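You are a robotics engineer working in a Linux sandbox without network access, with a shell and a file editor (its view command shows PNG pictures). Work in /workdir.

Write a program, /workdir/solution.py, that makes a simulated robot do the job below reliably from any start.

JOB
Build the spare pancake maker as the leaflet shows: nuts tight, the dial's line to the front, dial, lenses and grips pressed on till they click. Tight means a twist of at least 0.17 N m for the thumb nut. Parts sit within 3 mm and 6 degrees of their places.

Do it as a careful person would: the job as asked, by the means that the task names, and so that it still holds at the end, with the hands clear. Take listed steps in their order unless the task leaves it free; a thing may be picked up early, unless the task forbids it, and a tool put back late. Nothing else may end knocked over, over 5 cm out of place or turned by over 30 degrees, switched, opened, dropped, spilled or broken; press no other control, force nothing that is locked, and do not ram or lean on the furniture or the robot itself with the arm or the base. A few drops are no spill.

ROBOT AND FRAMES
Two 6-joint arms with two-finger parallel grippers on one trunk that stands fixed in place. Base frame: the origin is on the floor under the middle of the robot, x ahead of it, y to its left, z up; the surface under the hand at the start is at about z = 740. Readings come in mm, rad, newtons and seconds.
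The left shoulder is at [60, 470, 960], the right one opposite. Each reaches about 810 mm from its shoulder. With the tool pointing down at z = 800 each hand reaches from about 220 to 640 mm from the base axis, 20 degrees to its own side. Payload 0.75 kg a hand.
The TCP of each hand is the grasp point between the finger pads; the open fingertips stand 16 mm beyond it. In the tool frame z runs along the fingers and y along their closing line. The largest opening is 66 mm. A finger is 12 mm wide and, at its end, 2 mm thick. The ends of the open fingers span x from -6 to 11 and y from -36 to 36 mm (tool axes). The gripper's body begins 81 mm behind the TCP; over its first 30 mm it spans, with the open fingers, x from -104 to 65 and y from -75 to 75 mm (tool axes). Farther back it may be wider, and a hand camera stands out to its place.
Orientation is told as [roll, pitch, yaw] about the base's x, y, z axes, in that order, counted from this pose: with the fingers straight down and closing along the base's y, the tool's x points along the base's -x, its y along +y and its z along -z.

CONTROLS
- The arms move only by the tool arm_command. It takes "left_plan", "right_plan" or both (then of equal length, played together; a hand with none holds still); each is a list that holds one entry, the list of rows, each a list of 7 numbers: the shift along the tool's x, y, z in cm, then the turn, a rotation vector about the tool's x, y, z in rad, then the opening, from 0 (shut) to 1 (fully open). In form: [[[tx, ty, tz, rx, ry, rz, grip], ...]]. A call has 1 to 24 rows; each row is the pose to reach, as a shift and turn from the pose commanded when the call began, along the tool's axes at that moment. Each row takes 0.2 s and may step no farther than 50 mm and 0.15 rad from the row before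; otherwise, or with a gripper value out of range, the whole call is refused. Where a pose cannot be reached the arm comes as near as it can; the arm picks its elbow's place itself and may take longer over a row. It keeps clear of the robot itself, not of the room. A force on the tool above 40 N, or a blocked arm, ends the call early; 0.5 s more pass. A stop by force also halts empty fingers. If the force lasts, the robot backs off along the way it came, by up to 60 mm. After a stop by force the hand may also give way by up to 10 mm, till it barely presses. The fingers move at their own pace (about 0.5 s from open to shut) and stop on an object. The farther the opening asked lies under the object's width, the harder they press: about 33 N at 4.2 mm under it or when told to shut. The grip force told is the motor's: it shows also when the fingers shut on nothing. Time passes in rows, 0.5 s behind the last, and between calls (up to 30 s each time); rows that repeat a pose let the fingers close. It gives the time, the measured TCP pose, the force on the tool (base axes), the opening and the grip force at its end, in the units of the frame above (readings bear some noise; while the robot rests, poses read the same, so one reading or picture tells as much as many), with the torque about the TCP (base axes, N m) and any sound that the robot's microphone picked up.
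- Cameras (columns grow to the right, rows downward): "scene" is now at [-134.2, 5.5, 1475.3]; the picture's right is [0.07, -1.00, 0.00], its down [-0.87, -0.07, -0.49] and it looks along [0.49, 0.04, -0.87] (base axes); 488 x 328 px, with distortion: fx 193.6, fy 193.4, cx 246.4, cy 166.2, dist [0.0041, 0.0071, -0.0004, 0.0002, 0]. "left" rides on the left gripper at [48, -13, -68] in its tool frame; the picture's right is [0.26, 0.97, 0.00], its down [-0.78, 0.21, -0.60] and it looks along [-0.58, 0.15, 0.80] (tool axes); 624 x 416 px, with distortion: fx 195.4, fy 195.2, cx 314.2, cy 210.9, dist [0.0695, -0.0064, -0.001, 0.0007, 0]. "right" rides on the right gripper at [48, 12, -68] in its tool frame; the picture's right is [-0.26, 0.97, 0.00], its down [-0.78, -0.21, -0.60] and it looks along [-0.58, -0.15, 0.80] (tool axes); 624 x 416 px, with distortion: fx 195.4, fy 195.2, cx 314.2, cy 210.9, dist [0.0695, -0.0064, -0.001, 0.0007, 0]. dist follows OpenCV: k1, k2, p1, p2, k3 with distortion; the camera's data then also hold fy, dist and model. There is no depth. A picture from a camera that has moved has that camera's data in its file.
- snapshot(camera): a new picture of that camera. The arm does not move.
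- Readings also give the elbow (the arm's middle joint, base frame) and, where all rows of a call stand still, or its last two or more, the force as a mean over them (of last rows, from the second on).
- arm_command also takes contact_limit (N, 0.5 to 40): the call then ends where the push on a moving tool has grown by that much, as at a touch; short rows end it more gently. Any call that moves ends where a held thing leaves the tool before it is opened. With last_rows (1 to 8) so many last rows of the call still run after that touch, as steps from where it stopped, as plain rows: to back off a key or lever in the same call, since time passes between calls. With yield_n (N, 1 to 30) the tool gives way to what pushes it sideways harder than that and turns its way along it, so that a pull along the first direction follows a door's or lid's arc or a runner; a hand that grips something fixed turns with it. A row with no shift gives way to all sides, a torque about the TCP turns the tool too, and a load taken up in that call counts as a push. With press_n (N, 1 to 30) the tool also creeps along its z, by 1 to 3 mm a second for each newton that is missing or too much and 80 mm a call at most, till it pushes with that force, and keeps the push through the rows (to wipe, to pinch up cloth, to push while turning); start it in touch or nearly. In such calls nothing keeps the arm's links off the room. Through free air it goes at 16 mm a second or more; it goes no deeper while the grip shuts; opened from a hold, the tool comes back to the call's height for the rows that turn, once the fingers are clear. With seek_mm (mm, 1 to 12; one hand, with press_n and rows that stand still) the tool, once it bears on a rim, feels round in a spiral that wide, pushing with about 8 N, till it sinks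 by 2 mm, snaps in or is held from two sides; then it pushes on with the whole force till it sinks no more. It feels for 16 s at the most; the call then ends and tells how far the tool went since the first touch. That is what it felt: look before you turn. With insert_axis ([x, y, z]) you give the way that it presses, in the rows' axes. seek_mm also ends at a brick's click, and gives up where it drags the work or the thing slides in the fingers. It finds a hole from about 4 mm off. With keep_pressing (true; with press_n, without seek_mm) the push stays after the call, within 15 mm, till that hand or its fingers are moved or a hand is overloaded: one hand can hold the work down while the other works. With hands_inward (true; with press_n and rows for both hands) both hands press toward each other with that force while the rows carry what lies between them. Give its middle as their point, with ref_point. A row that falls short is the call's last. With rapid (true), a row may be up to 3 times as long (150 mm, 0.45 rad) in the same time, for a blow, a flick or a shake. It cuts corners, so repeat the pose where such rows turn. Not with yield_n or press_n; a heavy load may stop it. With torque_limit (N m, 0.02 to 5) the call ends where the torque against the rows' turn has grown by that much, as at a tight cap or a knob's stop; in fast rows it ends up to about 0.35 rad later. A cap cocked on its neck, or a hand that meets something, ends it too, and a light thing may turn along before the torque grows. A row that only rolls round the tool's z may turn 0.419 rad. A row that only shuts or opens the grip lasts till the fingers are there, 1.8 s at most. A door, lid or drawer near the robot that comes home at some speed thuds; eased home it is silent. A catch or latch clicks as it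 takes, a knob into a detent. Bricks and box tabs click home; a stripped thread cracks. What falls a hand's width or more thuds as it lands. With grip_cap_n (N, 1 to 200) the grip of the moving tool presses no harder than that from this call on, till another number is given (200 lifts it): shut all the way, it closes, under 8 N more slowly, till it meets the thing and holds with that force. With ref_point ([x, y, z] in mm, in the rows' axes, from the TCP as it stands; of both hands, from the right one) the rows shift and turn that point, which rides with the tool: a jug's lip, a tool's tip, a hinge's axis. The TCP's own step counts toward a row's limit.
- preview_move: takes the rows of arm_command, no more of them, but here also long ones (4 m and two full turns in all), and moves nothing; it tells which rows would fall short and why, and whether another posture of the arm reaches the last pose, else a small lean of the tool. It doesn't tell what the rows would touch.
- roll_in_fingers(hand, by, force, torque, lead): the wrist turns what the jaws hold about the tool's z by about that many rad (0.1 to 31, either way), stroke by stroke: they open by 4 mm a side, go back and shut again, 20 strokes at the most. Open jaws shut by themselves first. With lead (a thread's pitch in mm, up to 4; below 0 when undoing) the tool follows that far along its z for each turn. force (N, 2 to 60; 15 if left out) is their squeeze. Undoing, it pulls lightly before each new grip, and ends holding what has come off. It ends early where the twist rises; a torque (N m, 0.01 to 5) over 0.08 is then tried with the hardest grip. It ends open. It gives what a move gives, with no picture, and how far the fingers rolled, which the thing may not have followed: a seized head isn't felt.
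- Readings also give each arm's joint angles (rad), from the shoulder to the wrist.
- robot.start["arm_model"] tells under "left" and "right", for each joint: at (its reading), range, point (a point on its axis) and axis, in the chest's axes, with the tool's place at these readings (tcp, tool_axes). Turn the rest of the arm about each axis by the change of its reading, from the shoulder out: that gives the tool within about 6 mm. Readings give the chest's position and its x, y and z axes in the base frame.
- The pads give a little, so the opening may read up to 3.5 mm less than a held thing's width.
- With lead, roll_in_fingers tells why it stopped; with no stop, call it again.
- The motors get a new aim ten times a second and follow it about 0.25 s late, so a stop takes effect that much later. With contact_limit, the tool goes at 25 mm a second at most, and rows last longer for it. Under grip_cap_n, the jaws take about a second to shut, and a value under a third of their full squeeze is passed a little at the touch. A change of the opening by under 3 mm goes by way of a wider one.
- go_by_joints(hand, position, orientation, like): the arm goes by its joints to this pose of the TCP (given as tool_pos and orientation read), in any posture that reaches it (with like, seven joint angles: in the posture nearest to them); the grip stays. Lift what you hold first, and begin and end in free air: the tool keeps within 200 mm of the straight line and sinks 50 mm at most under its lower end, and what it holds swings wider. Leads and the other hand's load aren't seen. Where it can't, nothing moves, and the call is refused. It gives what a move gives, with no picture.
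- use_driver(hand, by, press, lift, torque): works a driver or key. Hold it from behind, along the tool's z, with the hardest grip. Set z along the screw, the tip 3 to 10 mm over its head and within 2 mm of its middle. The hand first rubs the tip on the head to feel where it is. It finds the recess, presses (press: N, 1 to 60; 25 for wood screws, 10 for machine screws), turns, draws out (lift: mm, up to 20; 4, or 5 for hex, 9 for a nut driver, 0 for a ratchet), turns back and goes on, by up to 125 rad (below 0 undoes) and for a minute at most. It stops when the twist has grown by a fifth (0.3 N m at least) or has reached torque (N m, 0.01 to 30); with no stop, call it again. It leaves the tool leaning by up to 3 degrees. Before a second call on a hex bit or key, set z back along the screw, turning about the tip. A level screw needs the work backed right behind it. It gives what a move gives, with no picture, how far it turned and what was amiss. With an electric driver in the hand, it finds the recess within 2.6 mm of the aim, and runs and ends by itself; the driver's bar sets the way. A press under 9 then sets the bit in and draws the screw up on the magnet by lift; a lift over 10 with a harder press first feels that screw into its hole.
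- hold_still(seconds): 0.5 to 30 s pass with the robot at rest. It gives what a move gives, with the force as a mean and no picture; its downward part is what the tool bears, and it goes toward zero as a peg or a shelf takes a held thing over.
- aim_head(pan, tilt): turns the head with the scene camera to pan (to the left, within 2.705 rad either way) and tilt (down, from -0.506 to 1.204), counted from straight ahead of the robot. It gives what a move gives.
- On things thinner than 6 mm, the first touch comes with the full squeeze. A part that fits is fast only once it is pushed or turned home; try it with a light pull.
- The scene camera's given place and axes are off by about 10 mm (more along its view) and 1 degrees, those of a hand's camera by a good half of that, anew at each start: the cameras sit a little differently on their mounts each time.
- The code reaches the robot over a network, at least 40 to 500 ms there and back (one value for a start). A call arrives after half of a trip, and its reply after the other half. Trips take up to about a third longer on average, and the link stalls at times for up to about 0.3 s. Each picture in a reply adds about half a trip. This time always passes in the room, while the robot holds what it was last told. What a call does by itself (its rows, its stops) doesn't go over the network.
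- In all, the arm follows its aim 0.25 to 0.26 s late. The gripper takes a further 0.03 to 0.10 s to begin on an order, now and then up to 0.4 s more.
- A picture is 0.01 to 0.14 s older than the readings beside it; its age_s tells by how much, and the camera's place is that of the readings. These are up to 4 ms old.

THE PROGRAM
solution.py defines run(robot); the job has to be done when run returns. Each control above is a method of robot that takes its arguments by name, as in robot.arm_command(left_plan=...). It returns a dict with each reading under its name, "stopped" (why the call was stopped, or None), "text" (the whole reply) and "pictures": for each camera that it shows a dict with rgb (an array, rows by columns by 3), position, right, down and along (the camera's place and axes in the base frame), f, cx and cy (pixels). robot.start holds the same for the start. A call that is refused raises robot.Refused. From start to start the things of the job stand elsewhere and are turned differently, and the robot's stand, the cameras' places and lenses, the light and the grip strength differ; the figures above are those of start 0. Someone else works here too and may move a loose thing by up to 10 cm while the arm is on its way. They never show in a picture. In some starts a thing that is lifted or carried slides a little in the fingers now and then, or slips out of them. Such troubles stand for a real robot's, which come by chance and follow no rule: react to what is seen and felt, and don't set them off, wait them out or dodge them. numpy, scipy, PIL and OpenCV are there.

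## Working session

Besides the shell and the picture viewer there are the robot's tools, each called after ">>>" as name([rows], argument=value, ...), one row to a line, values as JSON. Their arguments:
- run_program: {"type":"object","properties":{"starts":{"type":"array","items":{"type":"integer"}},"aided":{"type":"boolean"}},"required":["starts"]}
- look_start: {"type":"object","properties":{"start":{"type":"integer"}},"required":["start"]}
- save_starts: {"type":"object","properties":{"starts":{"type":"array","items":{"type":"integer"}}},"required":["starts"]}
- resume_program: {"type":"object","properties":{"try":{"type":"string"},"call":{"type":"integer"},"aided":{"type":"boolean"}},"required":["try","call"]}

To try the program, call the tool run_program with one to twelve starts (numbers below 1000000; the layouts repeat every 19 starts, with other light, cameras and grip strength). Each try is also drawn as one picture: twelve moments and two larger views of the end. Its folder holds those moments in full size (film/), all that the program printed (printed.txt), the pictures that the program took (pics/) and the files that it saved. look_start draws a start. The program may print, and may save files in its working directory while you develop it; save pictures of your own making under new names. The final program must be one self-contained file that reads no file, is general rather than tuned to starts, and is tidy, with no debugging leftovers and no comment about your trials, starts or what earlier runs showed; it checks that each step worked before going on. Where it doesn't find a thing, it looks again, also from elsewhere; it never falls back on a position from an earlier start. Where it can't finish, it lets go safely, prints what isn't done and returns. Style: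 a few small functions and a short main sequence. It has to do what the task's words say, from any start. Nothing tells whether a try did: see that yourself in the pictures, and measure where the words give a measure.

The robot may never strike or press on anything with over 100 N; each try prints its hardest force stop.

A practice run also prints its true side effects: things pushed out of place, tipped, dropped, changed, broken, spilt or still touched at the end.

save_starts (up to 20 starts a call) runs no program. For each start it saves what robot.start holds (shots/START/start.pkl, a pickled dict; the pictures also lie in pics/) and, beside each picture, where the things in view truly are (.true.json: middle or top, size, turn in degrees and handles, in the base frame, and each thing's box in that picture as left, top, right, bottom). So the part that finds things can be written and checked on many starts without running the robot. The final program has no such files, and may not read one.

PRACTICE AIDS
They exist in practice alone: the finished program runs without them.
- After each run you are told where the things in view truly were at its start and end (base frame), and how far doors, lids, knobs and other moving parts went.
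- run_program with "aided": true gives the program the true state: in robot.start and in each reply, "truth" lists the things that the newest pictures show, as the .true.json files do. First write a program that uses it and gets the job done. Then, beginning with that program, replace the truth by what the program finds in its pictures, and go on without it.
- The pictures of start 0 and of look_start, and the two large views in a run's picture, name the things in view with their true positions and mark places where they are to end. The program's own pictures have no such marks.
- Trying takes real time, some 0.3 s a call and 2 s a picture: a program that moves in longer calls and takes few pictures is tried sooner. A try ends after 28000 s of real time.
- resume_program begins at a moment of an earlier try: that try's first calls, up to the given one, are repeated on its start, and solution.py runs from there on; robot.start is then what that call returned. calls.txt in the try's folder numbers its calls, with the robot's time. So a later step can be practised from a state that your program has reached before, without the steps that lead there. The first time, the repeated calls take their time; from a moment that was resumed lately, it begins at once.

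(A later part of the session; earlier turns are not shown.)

View /workdir/v/a.png

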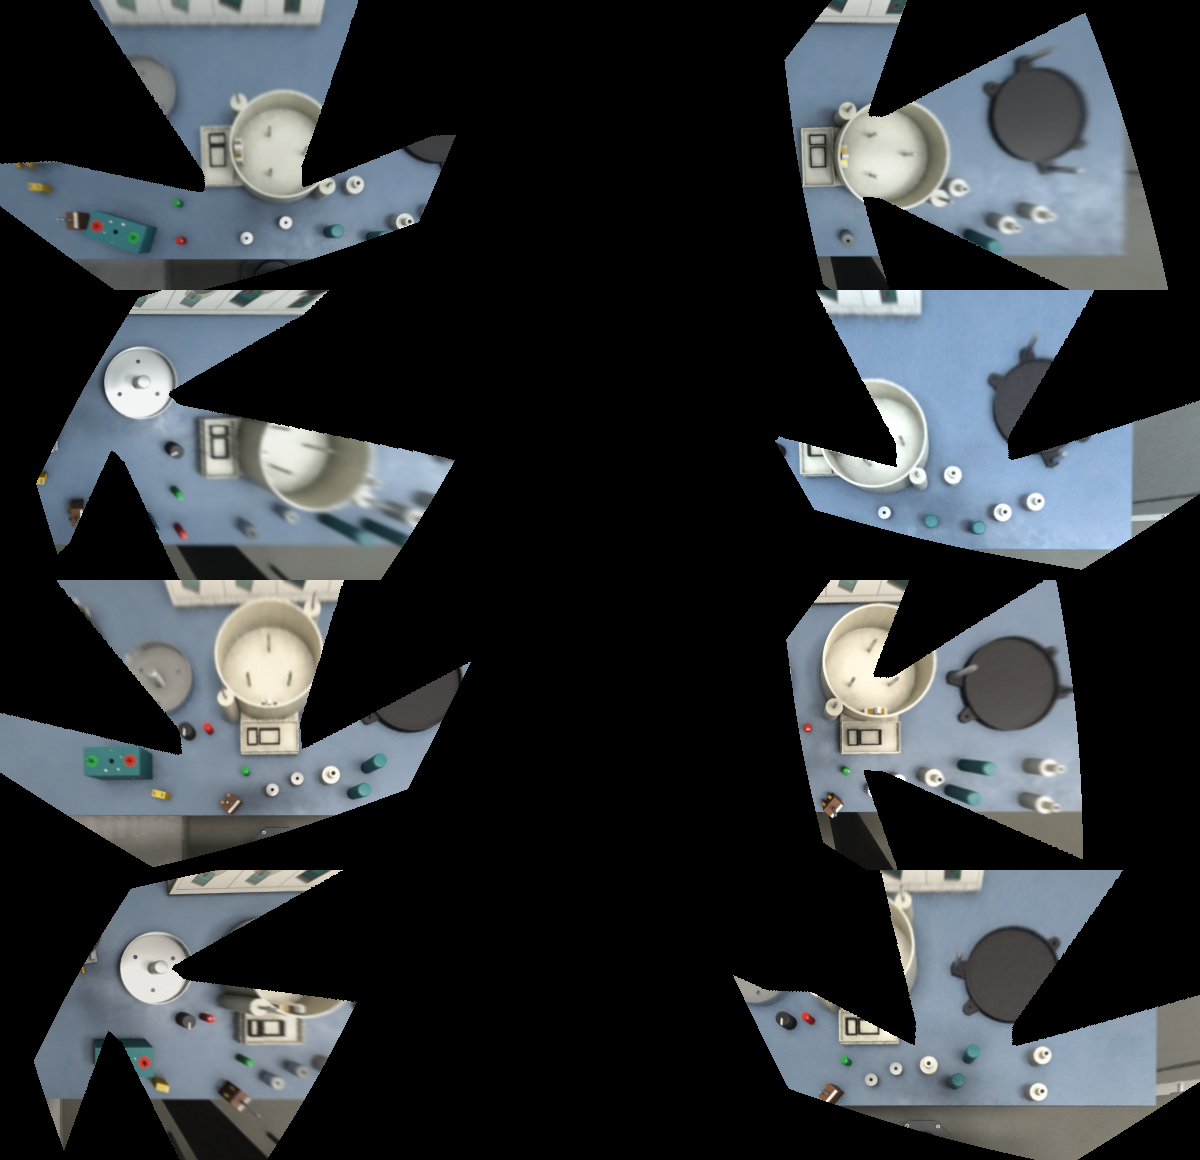

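```bash
cd /workdir; ls; wc src/*.py; cat src/a_geometry.py src/b_solids.py
```

```text
__pycache__
base0.py
build.sh
cal0.pkl
cams.pkl
dev.py
fing.py
hb.pkl
hb2.pkl
parts.pkl
pics
runs
shots
solution.py
src
start0
t1.py
t10.py
t11.py
t12.py
t2.py
t3.py
t4.py
t5.py
t6.py
t7.py
t8.py
t9.py
tools.py
v
x
   83   247  2034 src/a_geometry.py
  174   984  7895 src/b_solids.py
   64   572  3865 src/c_parts.py
  149  1003  8210 src/d_vision.py
   92   517  4530 src/e_arm.py
   64   262  2639 src/f_world.py
  626  3585 29173 total
"""Builds the spare pancake maker in the leaflet's order.

The joints read some degrees wrong, so every grasp and every fit is steered by the hand's camera: the edges of
simple solid models of the parts are matched to the picture. Lengths are in mm, angles in rad, poses are 4 x 4.
"""
import itertools
import math
from dataclasses import dataclass, field

import cv2
import numpy as np
from scipy.optimize import least_squares
from scipy.spatial.transform import Rotation

TABLE = 740.0
UP = np.array([0.0, 0.0, 1.0])


class Trouble(Exception):
    """A step did not work."""


# ---------------------------------------------------------------- poses

def turn(vector):
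    return cv2.Rodrigues(np.asarray(vector, float))[0]


def turn_vector(rotation):
    return Rotation.from_matrix(rotation[:3, :3]).as_rotvec()


def pose(place=(0, 0, 0), rotation=np.eye(3)):
    result = np.eye(4)
    result[:3, :3], result[:3, 3] = rotation, place
    return result


def upright(x, y, z=TABLE, yaw=0.0):
    return pose((x, y, z), turn((0, 0, yaw)))


def inverse(frame):
    return pose(-frame[:3, :3].T @ frame[:3, 3], frame[:3, :3].T)


def carry(frame, points):
    return np.asarray(points, float) @ frame[:3, :3].T + frame[:3, 3]


def nudged(frame, step):
    """The frame shifted by step[:3] and turned by step[3:], along its own axes."""
    return frame @ pose(step[:3], turn(step[3:]))


def step_between(first, second):
    relative = inverse(first) @ second
    return np.r_[relative[:3, 3], turn_vector(relative)]


def shifted(frame, shift):
    return pose(frame[:3, 3] + shift, frame[:3, :3])


def yaw_of(frame):
    return math.atan2(frame[1, 0], frame[0, 0])


def wrap(angle, period=2 * math.pi):
    return (angle + period / 2) % period - period / 2


def norm(vectors):
    return np.linalg.norm(vectors, axis=-1)


def unit(vectors):
    return vectors / (norm(vectors)[..., None] + 1e-12)


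def polar(radius, degrees):
    return radius * math.cos(math.radians(degrees)), radius * math.sin(math.radians(degrees))


# ---------------------------------------------------------------- solids: their edges, and where rays enter them

PAINT = 0.02


def spaced(length):
    count = int(np.clip(round(length / 2.0), 3, 150))
    return (np.arange(count)[:, None] + 0.5) / count


def line(start, end):
    start, end = np.asarray(start, float), np.asarray(end, float)
    share = spaced(norm(end - start))
    return np.c_[start + share * (end - start), np.tile(unit(end - start), (len(share), 1))]


def circle(centre, radius, z):
    angle = 2 * math.pi * spaced(max(2 * math.pi * radius, 32))
    return np.c_[centre + radius * np.c_[np.cos(angle), np.sin(angle)], 0 * angle + z,
                 -np.sin(angle), np.cos(angle), 0 * angle]


def within_radius(offset, rays, radius):
    """The stretch of each ray that lies within the radius of an axis; offset and rays are square to that axis."""
    a, b = (rays ** 2).sum(-1) + 1e-12, (rays * offset).sum(-1)
    square = b * b - a * ((offset ** 2).sum(-1) - radius ** 2)
    root = np.sqrt(np.maximum(square, 0))
    return np.where(square > 0, (-b - root) / a, np.inf), (-b + root) / a


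def within_heights(eye, rays, low, high):
    ends = (np.array([[low], [high]]) - eye[2]) / (rays[:, 2] + 1e-12)
    return ends.min(0), ends.max(0)


class Round:
    """An upright cylinder or tube. One with no height is a painted disc; a smooth one shows only its outline."""

    def __init__(self, colour, radius, low, high, at=(0, 0), bore=0.0, smooth=False):
        self.colour, self.radius, self.low, self.high, self.bore = colour, radius, low, max(high, low + PAINT), bore
        self.at, self.smooth = np.array(at, float), smooth

    def edges(self, eye):
        result = [circle(self.at, radius, self.high) for radius in (self.radius, self.bore) if radius]
        if self.high - self.low > 1:
            result.append(circle(self.at, self.radius, self.low))
            away = eye[:2] - self.at
            spread = math.degrees(math.acos(min(self.radius / norm(away), 1)))
            for side in (-spread, spread):
                foot = self.at + polar(self.radius + 0.02, math.degrees(math.atan2(away[1], away[0])) + side)
                result.append(line((*foot, self.low), (*foot, self.high)))
        return np.vstack(result)

    def enter(self, eye, rays):
        top, bottom = within_heights(eye, rays, self.low, self.high)
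        near, far = within_radius(eye[:2] - self.at, rays[:, :2], self.radius)
        depth = np.maximum(top, near)
        if self.bore:
            inside, wall = within_radius(eye[:2] - self.at, rays[:, :2], self.bore)
            depth = np.where((inside < depth) & (depth < wall), wall, depth)
        return np.where((depth < np.minimum(bottom, far)) & (depth > 0), depth, np.inf), (depth == top) | self.smooth


class Prism:
    """An upright convex prism, its corners counter-clockwise. One with no height is a painted patch."""

    def __init__(self, colour, corners, low, high):
        self.colour, self.corners, self.low, self.high = colour, np.array(corners, float), low, max(high, low + PAINT)

    def edges(self, eye):
        result = []
        for a, b in zip(self.corners, np.roll(self.corners, -1, 0)):
            result.append(line((*a, self.high), (*b, self.high)))
            if self.high - self.low > 1:
                result += [line((*a, self.low), (*b, self.low)), line((*a, self.low), (*a, self.high))]
        return np.vstack(result)

    def enter(self, eye, rays):
        top, bottom = within_heights(eye, rays, self.low, self.high)
        outward = (np.roll(self.corners, -1, 0) - self.corners)[:, ::-1] * (1, -1)
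        rate = rays[:, :2] @ outward.T + 1e-12
        crossing = ((self.corners - eye[:2]) * outward).sum(1) / rate
        depth = np.maximum(top, np.where(rate < 0, crossing, -np.inf).max(1))
        leave = np.minimum(bottom, np.where(rate > 0, crossing, np.inf).min(1))
        return np.where((depth < leave) & (depth > 0), depth, np.inf), depth == top


class Rod:
    """A bent round rod along a level path."""

    def __init__(self, colour, radius, path, z):
        self.colour, self.radius, self.path = colour, radius, np.array([(*point, z) for point in path], float)

    def edges(self, eye):
        axis = np.vstack([line(a, b) for a, b in zip(self.path, self.path[1:])])
        side = unit(np.cross(axis[:, 3:], eye - axis[:, :3])) * (self.radius + 0.05)
        return np.vstack([np.c_[axis[:, :3] + sign * side, axis[:, 3:]] for sign in (-1, 1)])

    def enter(self, eye, rays):
        along, length = unit(np.diff(self.path, axis=0)), norm(np.diff(self.path, axis=0))
        offset = eye - self.path[:-1]
        start, rate = (offset * along).sum(1), rays @ along.T
        depth = within_radius(offset - start[:, None] * along, rays[:, None] - rate[..., None] * along, self.radius)[0]
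        reach = start + rate * np.minimum(depth, 1e6)
        depth = np.where((reach > -0.5) & (reach < length + 0.5) & (depth > 0), depth, np.inf).min(1)
        return depth, np.ones(len(rays), bool)


class Blade:
    """A fan of triangles round its first corner. Only the edges between the given corners count as its outline."""

    def __init__(self, colour, corners, outline):
        self.colour, self.corners, self.outline = colour, np.array(corners, float), outline

    def edges(self, eye):
        return np.vstack([line(self.corners[a], self.corners[b]) for a, b in self.outline])

    def enter(self, eye, rays):
        depth = np.full(len(rays), np.inf)
        for b, c in zip(self.corners[1:], self.corners[2:]):
            shares = rays @ np.linalg.inv(np.array([self.corners[0], b, c]) - eye)
            depth = np.minimum(depth, np.where((shares > 0).all(1), 1 / (shares.sum(1) + 1e-12), np.inf))
        return depth, np.ones(len(rays), bool)


class Placed:
    """A solid moved to another pose."""

    def __init__(self, solid, frame):
        self.solid, self.frame, self.back = solid, frame, inverse(frame)

    def edges(self, eye):
        edges = self.solid.edges(carry(self.back, eye))
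        return np.c_[carry(self.frame, edges[:, :3]), edges[:, 3:] @ self.frame[:3, :3].T]

    def enter(self, eye, rays):
        return self.solid.enter(carry(self.back, eye), rays @ self.frame[:3, :3])

    @property
    def colour(self):
        return self.solid.colour


def box(colour, width, depth, low, high, at=(0, 0)):
    return Prism(colour, np.array([(-1, -1), (1, -1), (1, 1), (-1, 1)]) * (width / 2, depth / 2) + at, low, high)


def cap(colour, radius, height, bevel):
    """A cylinder with a rounded upper edge."""
    return [Round(colour, radius - bevel * inward, 0, height - bevel * down, smooth=True)
            for inward, down in ((0, 0.8), (0.3, 0.28), (0.8, 0))]


def frame_of_bars(colour, width, depth, wall, low, high, at):
    """Four bars round an opening of that width and depth."""
    x, y = at
    return ([box(colour, width + 2 * wall, wall, low, high, (x, y + s * (depth + wall) / 2)) for s in (-1, 1)]
            + [box(colour, wall, depth, low, high, (x + s * (width + wall) / 2, y)) for s in (-1, 1)])


def first_hit(bodies, eye, rays):
    """How far along each ray the first of the (solids, pose) bodies lies, its colour there, and a number per face."""
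    depth, colour = np.full(len(rays), np.inf), np.tile(np.array(BLUE, float), (len(rays), 1))
    face, numbers = np.zeros(len(rays), int), itertools.count(1, 2)
    for solids, frame in bodies:
        local_eye, local_rays = carry(inverse(frame), eye), rays @ frame[:3, :3]
        for solid in solids:
            entry, on_top = solid.enter(local_eye, local_rays)
            nearer = np.flatnonzero(entry < depth)
            depth[nearer], face[nearer] = entry[nearer], next(numbers) + on_top[nearer]
            colour[nearer] = np.where(on_top[nearer], 1.0, 0.65)[:, None] * solid.colour
    return depth, colour, face
```

```bash
cd /workdir; cat src/c_parts.py src/d_vision.py
```

```text
# ---------------------------------------------------------------- the parts; x to the right, y to the back, z up

BLUE, CREAM, WHITE, BLACK, DARK = (110, 135, 165), (220, 216, 195), (225, 225, 215), (35, 35, 35), (70, 66, 66)
YELLOW, BROWN, TEAL, RED, GREEN = (190, 155, 25), (110, 70, 55), (50, 120, 120), (190, 35, 25), (35, 135, 55)
GREY, METAL = (150, 150, 150), (np.nan,) * 3
SIDES = (-1, 1)
PINS = [polar(45, angle) for angle in (90, 210, 330)]
STUDS = [polar(108, angle) for angle in (225, 45)]
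PEGS = [(-113.4, 0), (113.4, 0)]
PANEL = -126.0


WEDGE = [(5.95, 0, 16), (-3.85, -0.4, 15), (-29.65, 6.6, -57), (16.05, 21.5, -34)]
KNUCKLE = [(x, y, z) for y in (3, 24) for x, z in ((16, -34), (23.5, -43), (27.5, -54), (26, -66), (-27, -57), (-27, -85))]


def on_finger(points, side, opening):
    return (np.array(points) + (0, opening / 2, 0)) * (1, side, 1)


def ear(degrees, outline):
    corners = [(radius, -half) for radius, half in outline] + [(radius, half) for radius, half in outline[::-1]]
    return Prism(DARK, np.array(corners) @ turn((0, 0, math.radians(degrees)))[:2, :2].T, 0, 4.8)


def element_path():
    half = [(11, -75), (11, -63), (17.1, -55.9)] + [polar(58, angle) for angle in np.linspace(-66.4, 90, 12)]
    return half + [(-x, y) for x, y in half[-2::-1]]


MODELS = {
    "fingers": [Blade(BLACK, on_finger(WEDGE, s, 65.9), ((0, 1), (1, 2), (0, 3))) for s in SIDES],
    "housing": [Round(CREAM, 95, 6.3, 44, bore=90.8), Round(CREAM, 90.8, 6.3, 12),
                box(CREAM, 115, 79, 6.3, 11.6, (0, -119.5)),
                *frame_of_bars(CREAM, 106.8, 54.7, 3.5, 11.6, 16.3, (0, PANEL)),
                *frame_of_bars(BLACK, 35.4, 25.5, 2.9, 11.6, 16.3, (0, PANEL)),
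                *frame_of_bars(BLACK, 15.4, 27.5, 2.9, 11.6, 16.3, (-34.1, PANEL)),
                *[Round(CREAM, 14.4, 6.3, 44, at) for at in STUDS], *[Round(METAL, 3, 44, 58, at) for at in STUDS],
                *[Round(METAL, 3.2, 12, 32, at) for at in PINS],
                box(CREAM, 41, 12, 12, 32.4, (0, -81.6)), box(CREAM, 7, 12, 32.4, 42.6, (0, -81.6)),
                *[box(YELLOW, 8, 12, 32.4, 32.4, (11 * s, -81.6)) for s in SIDES]],
    "fuse": [box(YELLOW, 14, 26, 0, 16), *[box(GREY, 8.5, 4.5, 16, 16, (0, 8.2 * s)) for s in SIDES]],
    "thermostat": [box(BROWN, 34, 24, 0, 22), box(WHITE, 31, 5.4, 22, 22, (0, -8.2)), Round(METAL, 3, 22, 40),
                   *[box(YELLOW, 6.3, 7.5, 14, 15, (9.1 * s, 15.75)) for s in SIDES]],
    "cover": [box(TEAL, 106, 54, 0, 26), Round(BLACK, 4.6, 26, 26),
              *[Round(colour, radius, 26, top, (36 * s, 0)) for s, colour in zip(SIDES, (RED, GREEN))
                for radius, top in ((11, 26), (3.3, 36))],
              *[Round(WHITE, radius, 26, 26, polar(20.6, angle))
                for angle, radius in ((270, 1), (200, 1.45), (130, 2), (60, 2.5))]],
    "green lens": cap(GREEN, 8, 16, 3),
    "red lens": cap(RED, 8, 16, 3),
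    "dial": [Round(BLACK, 14, 0, 16), box(WHITE, 3.2, 11.5, 16, 16, (0, -7.5))],
    "shield": [Round(METAL, 72, 0, 9.5, bore=70.5), Round(METAL, 70.5, 0, 1.5), Round(METAL, 11, 1.5, 25),
               *[Round(BLACK, 4.4, 1.5, 1.5, at) for at in PINS]],
    "insulator": [Round(WHITE, 17, 0, 17.5), Round(WHITE, 7.5, 17.5, 27), Round(BLACK, 3.9, 27, 27)],
    "element": [Rod(DARK, 3.9, element_path(), 4), *[Rod(YELLOW, 3.9, [(11 * s, -75), (11 * s, -87)], 4) for s in SIDES]],
    "plate": [Round(DARK, 95, 0, 9, bore=92), Round(DARK, 92, 0, 5),
              *[ear(angle, ((90, 18.5), (122, 11.8), (125.7, 5))) for angle in (0, 180)],
              *[ear(angle, ((90, 16.6), (116, 11), (121, 4.9))) for angle in (45, 225)],
              *[Round(METAL, 5.2, 4.8, 31, at) for at in PEGS], *[Round(BLUE, 4, 4.8, 4.8, at) for at in STUDS]],
    "nut": [Round(METAL, 12, 3, 14.7), Round(BLACK, 3.2, 14.7, 14.7)],
    "grip": cap(TEAL, 13, 34, 4),
}

# ---------------------------------------------------------------- matching models to a picture

class View:
    """A picture with its lens. Points and poses are given in the camera's frame."""

    def __init__(self, picture, hidden=None):
        self.rgb = cv2.GaussianBlur(picture["rgb"].astype(np.float32), (0, 0), 0.6)
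        self.focal = np.array([picture["f"], picture["fy"]])
        self.centre = np.array([picture["cx"], picture["cy"]])
        self.distortion = np.array(picture["dist"], float)
        self.told = pose(picture["position"], np.array([picture[k] for k in ("right", "down", "along")]).T)
        self.told[:3, :3] = turn(turn_vector(self.told))
        self.hidden = np.zeros(self.rgb.shape[:2], bool) if hidden is None else hidden

    def project(self, points):
        flat = np.clip(points[..., :2] / np.maximum(points[..., 2:], 1.0), -2.2, 2.2)
        x, y = flat[..., 0], flat[..., 1]
        k1, k2, p1, p2, k3 = self.distortion
        r = x * x + y * y
        gain = 1 + r * (k1 + r * (k2 + r * k3))
        bent = np.stack([x * gain + 2 * p1 * x * y + p2 * (r + 2 * x * x),
                         y * gain + p1 * (r + 2 * y * y) + 2 * p2 * x * y], -1)
        return bent * self.focal + self.centre

    def rays(self, pixels):
        wanted = np.asarray(pixels, float)
        rays = np.concatenate([(wanted - self.centre) / self.focal, np.ones_like(wanted[..., :1])], -1)
        for _ in range(12):
            rays[..., :2] += 0.8 * (wanted - self.project(rays)) / self.focal
        return rays

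    def shows(self, points, margin=3):
        pixels = np.rint(self.project(points)).astype(int)
        limit = np.array(self.hidden.shape[::-1]) - 1
        inside = ((pixels >= margin) & (pixels <= limit - margin)).all(-1) & (points[..., 2] > 15)
        pixels = np.clip(pixels, 0, limit)
        return inside & ~self.hidden[pixels[..., 1], pixels[..., 0]]

    def colours(self, pixels, image=None):
        return cv2.remap(self.rgb if image is None else image, pixels.astype(np.float32), None, cv2.INTER_LINEAR,
                         borderMode=cv2.BORDER_REPLICATE)


class Outline:
    """The visible edges of a body, each with the step in colour that is expected across it."""

    def __init__(self, view, solids, frame, others=()):
        edges = np.vstack([solid.edges(inverse(frame)[:3, 3]) for solid in solids])
        index = np.flatnonzero(view.shows(carry(frame, edges[:, :3])))
        points, tangents = carry(frame, edges[index, :3]), edges[index, 3:] @ frame[:3, :3].T
        across = np.cross(points, tangents)
        aside = unit(across) * norm(points)[:, None] * 0.003
        bodies = [(solids, frame), *others]
        hits = first_hit(bodies, np.zeros(3), np.vstack([points, points + aside, points - aside]))
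        depth, colour, face = (np.split(values, 3) for values in hits)
        step = colour[1] - colour[2]
        shiny = np.isnan(step).any(1)
        keep = (depth[0] > 1 - 0.5 / norm(points)) & (norm(across) > 0.3 * norm(points))
        keep &= np.where(shiny, face[1] != face[2], norm(np.nan_to_num(step)) > 20)
        self.view, self.index, self.points, self.shiny = view, index[keep], edges[index[keep], :3], shiny[keep]
        self.step = unit(np.nan_to_num(step[keep]))
        pixels = view.project(points[keep])
        self.tangent = unit(view.project(points[keep] + 0.1 * tangents[keep]) - pixels)
        self.normal = self.tangent[:, ::-1] * (-1, 1)
        self.normal *= np.sign(((view.project((points + aside)[keep]) - pixels) * self.normal).sum(1))[:, None]

    def pixels(self, frame):
        return self.view.project(carry(frame, self.points))

    def motion(self, frame):
        """How the edge pixels move with the six small steps of the body: edges x 2 x 6."""
        sizes = np.array([0.01] * 3 + [1e-4] * 3)
        moved = np.stack([self.pixels(nudged(frame, step)) for step in np.diag(sizes)], -1)
        return (moved - self.pixels(frame)[..., None]) / sizes

    def response(self, change):
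        """How well changes in colour (edges x places x 3) agree with the expected steps."""
        along = (change * self.step[:, None]).sum(-1)
        return np.where(self.shiny[:, None], 0.8 * norm(change), along)

    def match(self, frame, reach):
        """For each edge point: how far along its normal the picture's edge lies, and how clear it is (0 to 1)."""
        offsets = np.arange(-reach - 1.5, reach + 1.6, 0.5)
        spots = self.pixels(frame)[:, None] + offsets[:, None] * self.normal[:, None]
        profile = sum(self.view.colours(spots + k * self.tangent[:, None]) for k in (-1, 0, 1)) / 3
        strength, offsets = self.response(profile[:, 2:] - profile[:, :-2]), offsets[1:-1]
        before, middle, after = strength[:, :-2], strength[:, 1:-1], strength[:, 2:]
        peaks = np.where((middle >= before) & (middle > after) & (middle > 0), middle, 0)
        best = (np.sqrt(peaks) * np.exp(-0.5 * (offsets[1:-1] / reach) ** 2)).argmax(1)
        a, b, c, peak = (values[np.arange(len(best)), best] for values in (before, middle, after, peaks))
        fine = np.clip(0.5 * (a - c) / np.minimum(a - 2 * b + c, -1e-6), -1, 1)
        return offsets[1:-1][best] + 0.5 * fine, np.clip((peak - 3) / 12, 0, 1)

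    def likely_steps(self, frame, spread, count):
        """The best few of many poses drawn from the covariance, as steps from the frame."""
        steps = np.random.default_rng(0).multivariate_normal(np.zeros(6), 1.5 * spread, 3000)
        steps[0] = 0
        some = np.unique(np.linspace(0, len(self.points) - 1, 160).astype(int))
        shifts = self.motion(frame)[some] @ steps.T
        blur = np.clip(shifts.std(2).mean() / 6, 0.8, 2.5)
        soft = cv2.GaussianBlur(self.view.rgb, (0, 0), blur)
        spots, normal = self.pixels(frame)[some, None] + shifts.transpose(0, 2, 1), self.normal[some, None] * blur
        change = self.view.colours(spots + normal, soft) - self.view.colours(spots - normal, soft)
        strength = np.where(self.shiny[some, None], 0.8 * norm(change), (change * self.step[some, None]).sum(-1))
        order, chosen = np.argsort(-np.tanh(strength / 50).sum(0)), []
        for k in order[:200]:
            if len(chosen) < count and all(np.abs(shifts[..., k] - shifts[..., j]).mean() > blur for j in chosen):
                chosen.append(k)
        return steps[chosen]


@dataclass
class Fit:
    frame: np.ndarray
    information: np.ndarray
    quality: float
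    edges: int


def refine(view, solids, start, expected, spread, others):
    """Pulls the model's edges onto the picture's, held near the expected pose by the covariance."""
    frame, stiffness, information, quality = start, np.linalg.inv(spread), np.zeros((6, 6)), 0.0
    for number, reach in enumerate((4, 3, 2.5, 2, 1.5, 1.5)):
        if number in (0, 3):
            outline = Outline(view, solids, frame, others)
        if len(outline.points) < 10:
            return Fit(frame, np.zeros((6, 6)), 0.0, 0)
        offset, clear = outline.match(frame, reach)
        slope = (outline.motion(frame) * outline.normal[..., None]).sum(1)
        step, drift = np.zeros(6), step_between(expected, frame)
        for _ in range(4):
            weight = clear / (1 + ((offset - slope @ step) / (0.35 * reach)) ** 2) ** 2
            weight *= 4 / (1 + len(weight) / 100)
            information = (slope.T * weight) @ slope
            step = np.linalg.solve(information + stiffness, slope.T @ (weight * offset) - stiffness @ drift)
        frame = nudged(frame, step)
        quality = np.mean(np.sqrt(clear) * np.exp(-((offset - slope @ step) / 0.9) ** 2))
    return Fit(frame, information, quality, len(outline.points))


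def fit(view, solids, expected, spread, others=(), tries=3):
    """Finds a body in the picture, given its expected pose and the covariance of that pose."""
    outline = Outline(view, solids, expected, others)
    if len(outline.points) < 10:
        return Fit(expected, np.zeros((6, 6)), 0.0, 0)
    starts = [nudged(expected, step) for step in outline.likely_steps(expected, spread, tries)]
    return max((refine(view, solids, start, expected, spread, others) for start in starts), key=lambda f: f.quality)
```

```bash
cd /workdir; cat src/e_arm.py src/f_world.py; cat dev.py; cat build.sh; cat t10.py
```

```text
# ---------------------------------------------------------------- the arm: kinematics and motion

SHOULDERS = {"left": np.array([60.0, 470.0, 960.0]), "right": np.array([60.0, -470.0, 960.0])}
UPPER_ARM, FOREARM, WRIST_TO_TOOL = np.array([60.0, 0.0, 300.0]), 300.0, 199.7
LOWEST = np.array([-2.9, -1.7, 0.42, -2.0, 0.35, -2.95])
HIGHEST = np.array([2.9, 1.15, 2.9, 2.0, 2.1, 2.95])
FRICTION = np.array([6.0, 12.0, 9.0, 3.0, 4.0, 5.0]) / 1000
MIRROR = {"left": np.array([-1, 1, 1, -1, 1, -1]), "right": np.ones(6)}
DOWN = np.diag([-1.0, 1.0, -1.0])
FULL_OPENING = 66.0


def about_y(angle):
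    return turn((0, angle, 0))


def about_z(angle):
    return turn((0, 0, angle))


def tool_pose(side, joints):
    upper = about_z(joints[0]) @ about_y(joints[1])
    fore = upper @ about_y(joints[2])
    tool = fore @ about_z(joints[3]) @ about_y(joints[4]) @ about_z(joints[5])
    return pose(SHOULDERS[side] + upper @ UPPER_ARM + fore[:, 2] * FOREARM + tool[:, 2] * WRIST_TO_TOOL, tool)


def joint_angles(side, tool):
    """The elbow-up posture for a tool pose. Beyond the reach the elbow comes out straight."""
    wrist = tool[:3, 3] - tool[:3, 2] * WRIST_TO_TOOL - SHOULDERS[side]
    upper, crank = norm(UPPER_ARM), math.atan2(UPPER_ARM[0], UPPER_ARM[2])
    bend = math.acos(np.clip((wrist @ wrist - upper ** 2 - FOREARM ** 2) / (2 * upper * FOREARM), -1, 1))
    swing = math.atan2(wrist[1], wrist[0])
    lift = math.atan2(norm(wrist[:2]), wrist[2]) - math.atan2(FOREARM * math.sin(bend), upper + FOREARM * math.cos(bend))
    hand = (about_z(swing) @ about_y(lift + bend)).T @ tool[:3, :3]
    return np.array([swing, lift - crank, bend + crank, math.atan2(hand[1, 2], hand[0, 2]),
                     math.acos(np.clip(hand[2, 2], -1, 1)), math.atan2(hand[2, 1], -hand[2, 0])])


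def reachable(side, tool):
    joints = joint_angles(side, tool)
    return bool(np.all((joints > LOWEST) & (joints < HIGHEST)))


def hand_pose(side, place, yaw, lean=0.0):
    """Fingers down, turned by yaw, their tips leaning away from the shoulder."""
    outward = unit(np.r_[np.asarray(place, float)[:2] - SHOULDERS[side][:2], 0])
    return pose(place, turn(lean * np.cross(outward, UP)) @ about_z(yaw) @ DOWN)


class Arm:
    def __init__(self, robot, side):
        self.robot, self.side, self.grip = robot, side, 1.0
        self.note(robot.start)
        self.aim = self.read

    def note(self, reply):
        self.reply = reply
        spin = Rotation.from_euler("xyz", reply[self.side + "_orientation"]).as_matrix()
        self.read = pose(reply[self.side + "_tool_pos"], spin @ DOWN)
        self.joints = joint_angles(self.side, self.read)
        self.opening = reply[self.side + "_opening"]
        self.force = np.array(reply[self.side + "_ft_force"])

    def play(self, postures, **options):
        """Commands one row per posture. Returns why the arm stopped, if it did."""
        for first in range(0, len(postures), 24):
            aims = [tool_pose(self.side, joints) for joints in postures[first:first + 24]]
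            rows = [[*(step_between(self.aim, aim) / (10, 10, 10, 1, 1, 1)).tolist(), self.grip] for aim in aims]
            self.note(self.robot.arm_command(**{self.side + "_plan": [rows]}, **options))
            self.aim = aims[-1]
            if self.reply["stopped"] or "out of reach" in self.reply["text"]:
                self.aim = self.read
                return self.reply["stopped"] or "out of reach"
        return None

    def path(self, goal, start=None, pace=1.0):
        """Postures evenly spaced from the commanded one to the goal."""
        start = joint_angles(self.side, self.aim) if start is None else start
        fine = [tool_pose(self.side, joints) for joints in np.linspace(start, goal, 13)]
        steps = np.array([step_between(a, b) for a, b in zip(fine, fine[1:])])
        count = int(12 * max(norm(steps[:, :3]).max() / 46, norm(steps[:, 3:]).max() / 0.142) / pace) + 1
        return list(np.linspace(start, goal, count + 1)[1:])

    def jump(self, joints):
        """Goes to a posture in free air. Afterwards the commanded pose is known, whatever it was before."""
        self.aim = tool_pose(self.side, joints)
        like = np.insert(joints * (1, 1, 1, 1, 1, 1) * MIRROR[self.side], 2, 0.0)
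        spin = Rotation.from_matrix(self.aim[:3, :3] @ DOWN).as_euler("xyz")
        self.note(self.robot.go_by_joints(hand=self.side, position=self.aim[:3, 3].tolist(),
                                          orientation=spin.tolist(), like=like.tolist()))

# ---------------------------------------------------------------- what is known: one Kalman filter over arms and parts

ON_TABLE = np.array([1, 1, 0.01, 0.0001, 0.0001, 0])


class Belief:
    """One Gaussian over the small errors of several estimates."""

    def __init__(self):
        self.covariance, self.estimates = np.zeros((0, 0)), []

    def add(self, value, sigmas):
        estimate = Estimate(value, np.arange(6) + len(self.covariance))
        self.estimates.append(estimate)
        self.covariance = np.pad(self.covariance, (0, 6))
        self.blur(estimate, sigmas)
        return estimate

    def blur(self, estimate, sigmas, keep=1.0):
        """Keeps a share of what is known about an estimate and adds new doubt."""
        self.covariance[estimate.slots] *= keep
        self.covariance[:, estimate.slots] *= keep
        self.covariance[estimate.slots, estimate.slots] += np.square(sigmas)

    def predict(self, function, estimates):
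        """A pose that depends on some estimates, and its covariance with all errors and with itself."""
        expected, slopes = function(), np.zeros((6, len(self.covariance)))
        for estimate in estimates:
            value = estimate.value
            for slot, step in zip(estimate.slots, 1e-4 * np.eye(6)):
                estimate.move(step)
                slopes[:, slot] = step_between(expected, function()) / 1e-4
                estimate.value = value
        cross = self.covariance @ slopes.T
        return expected, cross, slopes @ cross + np.diag([1e-4] * 3 + [1e-8] * 3)

    def learn(self, prediction, found):
        expected, cross, spread = prediction
        gain = cross @ np.linalg.inv(spread)
        correction = gain @ step_between(expected, found.frame)
        for estimate in self.estimates:
            estimate.move(correction[estimate.slots])
        left = np.linalg.inv(np.linalg.inv(spread) + found.information)
        self.covariance -= gain @ (spread - left) @ gain.T


@dataclass(eq=False)
class Estimate:
    """A pose, or six numbers."""
    value: np.ndarray
    slots: np.ndarray

    def move(self, step):
        self.value = nudged(self.value, step) if self.value.ndim == 2 else self.value + step


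def finger_mask(view, mount, opening):
    mask = np.zeros(view.hidden.shape, np.uint8)
    mask[-80:] = 1
    for side, points in itertools.product(SIDES, (WEDGE + KNUCKLE[:1], KNUCKLE)):
        pixels = view.project(carry(inverse(mount), on_finger(points, side, opening)))
        cv2.fillConvexPoly(mask, cv2.convexHull(np.rint(pixels).astype(np.int32)), 1)
    return cv2.dilate(mask, np.ones((7, 7), np.uint8)) > 0
import pickle, json, glob, os, sys
exec(''.join(open(f).read() for f in sorted(glob.glob('/workdir/src/[a-y]_*.py'))))
from tools import load, truth, save, grid
np.set_printoptions(suppress=True,linewidth=200,precision=2)
def overlay(view,rgb,items,s=3,box=None,flip=True):
    im=cv2.resize(rgb,None,fx=s,fy=s,interpolation=cv2.INTER_CUBIC)
    allp=[]
    for k,(solids,frame) in enumerate(items):
        o=Outline(view,solids,frame,[it for j,it in enumerate(items) if j!=k])
        if len(o.points)==0: continue
        px=o.pixels(frame); off,cl=o.match(frame,1.5); allp.append(px)
        for p,d,c in zip(px,off,cl):
            cv2.circle(im,tuple(np.rint(((p+0.5)*s-0.5)*16).astype(int)),14,(0,255,0) if c>0.2 and abs(d)<0.6 else (255,0,255),-1,cv2.LINE_AA,4)
    if box is not None:
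        c=np.vstack(allp); c=(c.min(0)+c.max(0))/2 if len(box)==2 else np.array(box[2:])
        im=cv2.getRectSubPix(im,(int(box[0]*s),int(box[1]*s)),(float(round(c[0]*s)),float(round(c[1]*s))))
    return im[::-1,::-1] if flip else im
def readpose(r,h): return pose(r[h+'_tool_pos'],Rotation.from_euler('xyz',r[h+'_orientation']).as_matrix()@np.diag([-1,1,-1]))
def darkmask(L,h):
    m=np.percentile(np.array([e['pic']['rgb'].max(2) for e in L if e['h']==h]),85,axis=0)<95
    return cv2.dilate(cv2.morphologyEx(m.astype(np.uint8),cv2.MORPH_OPEN,np.ones((3,3))),np.ones((7,7)))>0
def rect(view,frame,z,x0,x1,y0,y1,s,gridstep=10):
    X,Y=np.meshgrid(np.arange(x0,x1,1/s),np.arange(y1,y0,-1/s))
    im=view.colours(view.project(carry(frame,np.stack([X,Y,0*X+z],-1)))).astype(np.uint8).copy()
    for x in range(int(np.ceil(x0/gridstep))*gridstep,int(x1),gridstep):
        for y in range(int(np.ceil(y0/gridstep))*gridstep,int(y1),gridstep):
            cv2.circle(im,(int(round((x-x0)*s)),int(round((y1-y)*s))),2 if x%50==0 and y%50==0 else 1,(255,0,0) if x*y else (0,160,0),-1)
    return im
_sp=spaced
def bundle(make,par,free,views,frames,iters=6,reach=2.0,fixpose=False,priors=None,verbose=True,psig=5.0):
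    """adjust model params + per-view poses"""
    global spaced
    par=dict(par); frames=list(frames)
    for it in range(iters):
        rows=[];rhs=[];ws=[]
        nP=len(free); n=nP+6*len(views)
        A=np.zeros((n,n)); b=np.zeros(n); res=[]
        for k,(v,F) in enumerate(zip(views,frames)):
            rec=[]
            def sp1(l): s=_sp(l); rec.append(s); return s
            spaced=sp1; o=Outline(v,make(par),F); spaced=_sp
            if len(o.points)<10: continue
            r=reach*(1-0.5*it/max(iters-1,1)); off,cl=o.match(F,round(r*2)/2)
            J=np.zeros((len(off),n)); J[:,nP+6*k:nP+6*k+6]=(o.motion(F)*o.normal[...,None]).sum(1)
            px=o.pixels(F)
            for j,name in enumerate(free):
                p2=dict(par); p2[name]+=0.01; itr=iter(rec); spaced=lambda l:next(itr)
                E=np.vstack([s.edges(inverse(F)[:3,3]) for s in make(p2)]); spaced=_sp
                J[:,j]=((v.project(carry(F,E[o.index,:3]))-px)*o.normal).sum(1)/0.01
            w=cl/(1+(off/(0.45*r))**2)**2
            A+=(J.T*w)@J; b+=J.T@(w*off); res.append(np.mean(np.sqrt(cl)*np.exp(-(off/0.9)**2)))
            if priors is not None:
                S=np.linalg.inv(priors[k][1]); sl=slice(nP+6*k,nP+6*k+6); A[sl,sl]+=S; b[sl]-=S@step_between(priors[k][0],F)
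        A+=np.diag([1/psig**2]*nP+([1e8]*6 if fixpose else [1e-2]*3+[100]*3)*len(views))
        d=np.linalg.solve(A,b)
        for j,name in enumerate(free): par[name]+=d[j]
        frames=[nudged(F,d[nP+6*k:nP+6*k+6]) for k,F in enumerate(frames)]
    if verbose:
        sd=np.sqrt(np.diag(np.linalg.inv(A)))
        print(' '.join(f'{nm}={par[nm]:.2f}({sd[j]:.2f})' for j,nm in enumerate(free))); print('q',np.array(res))
    return par,frames
def cam_spread(F,mm,rad):
    """covariance of body step due to camera pose uncertainty"""
    I=inverse(F); R,t=I[:3,:3],I[:3,3]
    K=np.array([[0,-t[2],t[1]],[t[2],0,-t[0]],[-t[1],t[0],0]])
    Ad=np.block([[R,K@R],[np.zeros((3,3)),R]])
    return Ad@np.diag([mm**2]*3+[rad**2]*3)@Ad.T
NAMES={'pancake maker housing':('housing',(0,32)),'thermostat':('thermostat',(0,-3.5)),'heat fuse':('fuse',(0,0)),'control cover':('cover',(0,0)),'heat shield':('shield',(0,0)),'insulator':('insulator',(0,0)),'heating element':('element',(0,12.5)),'hot plate':('plate',(0,0)),'heat dial':('dial',(0,0)),'red lens':('red lens',(0,0)),'green lens':('green lens',(0,0)),'thumb nut':('nut',(0,0)),'handle grip':('grip',(0,0))}
def true_parts(truths):
    out=[]
    for t in truths:
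        if t['name'] in NAMES:
            k,off=NAMES[t['name']]; F=upright(*t['centre'][:2],t['foot_top_z'][0],np.radians(t['yaw']))@upright(*off,0)
            if not any(k==a and norm(F[:3,3]-b[:3,3])<3 for a,b in out): out.append((k,F))
    return out
#!/bin/bash
# usage: build.sh [extra dev file]
cd /workdir; cat src/[a-y]_*.py "$@" > solution.py; python -m py_compile solution.py
from dev import *
import time
MOUNT={'left':pose((47.5,-12.7,-68),turn((-0.5437,-0.4185,1.2655))),'right':pose((47.5,12.7,-68),turn((-0.4478,-0.582,1.760)))}
OUT=[]; ims=[]
for n in range(12):
    L=pickle.load(open(f'runs/009_start{n}/log.pkl','rb')); t0=time.time()
    for h in('left','right'):
        E=[e for e in L if e['h']==h and e['tag']=='view']
        B=Belief(); off=B.add(np.zeros(6),[.04]*6); mount=B.add(MOUNT[h],[4,4,7,.007,.007,.007]); loc=B.add(np.eye(4),[0]*6)
        pic=dict(E[0]['pic']); pic['rgb']=np.mean([e['pic']['rgb'] for e in E[:5]],0); v=View(pic)
        p=B.predict(lambda:inverse(mount.value),[mount]); f=fit(v,MODELS['fingers'],p[0],p[2],tries=6); B.learn(p,f); fq=f.quality
        mask=finger_mask(v,mount.value,65.9)
        if n in(0,4) :
            for e in [e for e in L if e['h']==h and e['tag']=='finger'][::(1 if h=='left' else 3)]:
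                m=finger_mask(v,mount.value,e['read'][h+'_opening']); im=e['pic']['rgb'].copy(); im[m,0]=np.minimum(im[m,0].astype(int)+90,255); ims.append(im[::2,::2])
        parts=[(k,B.add(F,[.4,.4,.2,.002,.002,.006])) for k,F in true_parts(sum([e['truth'] for e in E[:8]],[]))]
        parts.sort(key=lambda p:['housing','plate','cover','shield','element','insulator','thermostat','dial','grip','fuse','nut','red lens','green lens'].index(p[0]))
        rec=[]
        for e in E:
            v=View(e['pic'],mask); q=joint_angles(h,v.told@inverse(MOUNT[h]))
            loc.value=np.eye(4); B.blur(loc,[3,3,3,.012,.012,.012],0)
            cam=lambda:tool_pose(h,q+off.value)@loc.value@mount.value
            info=np.zeros((6,6)); Q=[]
            for k,P in parts:
                F=inverse(cam())@P.value
                if k in('nut','red lens','green lens','grip','element') or not (v.shows(F[:3,3],10) or k=='housing'): continue
                p=B.predict(lambda:inverse(cam())@P.value,[off,mount,loc,P]); f=fit(v,MODELS[k],p[0],p[2],tries=6 if not rec else 2)
                if f.quality>0.5 and f.edges>25: B.learn(p,f); Q.append(k[:3])
            _,_,S=B.predict(cam,[off,mount,loc])
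            rec.append(dict(q=q,T=cam()@inverse(mount.value),S=B.predict(lambda:cam()@inverse(mount.value),[off,loc])[2],n=len(Q),lag=joint_angles(h,e['aim'])-q,F=e['read'][h+'_ft_force']))
        OUT.append(dict(n=n,h=h,rec=rec,off=off.value,mount=mount.value))
        print(n,h,round(fq,2),np.degrees(off.value).round(1),step_between(MOUNT[h],mount.value)*[1,1,1,57,57,57],[r['n'] for r in rec],round(time.time()-t0,1),flush=True)
pickle.dump(OUT,open('cams.pkl','wb')); save('v/a.png',grid(ims,4))
```

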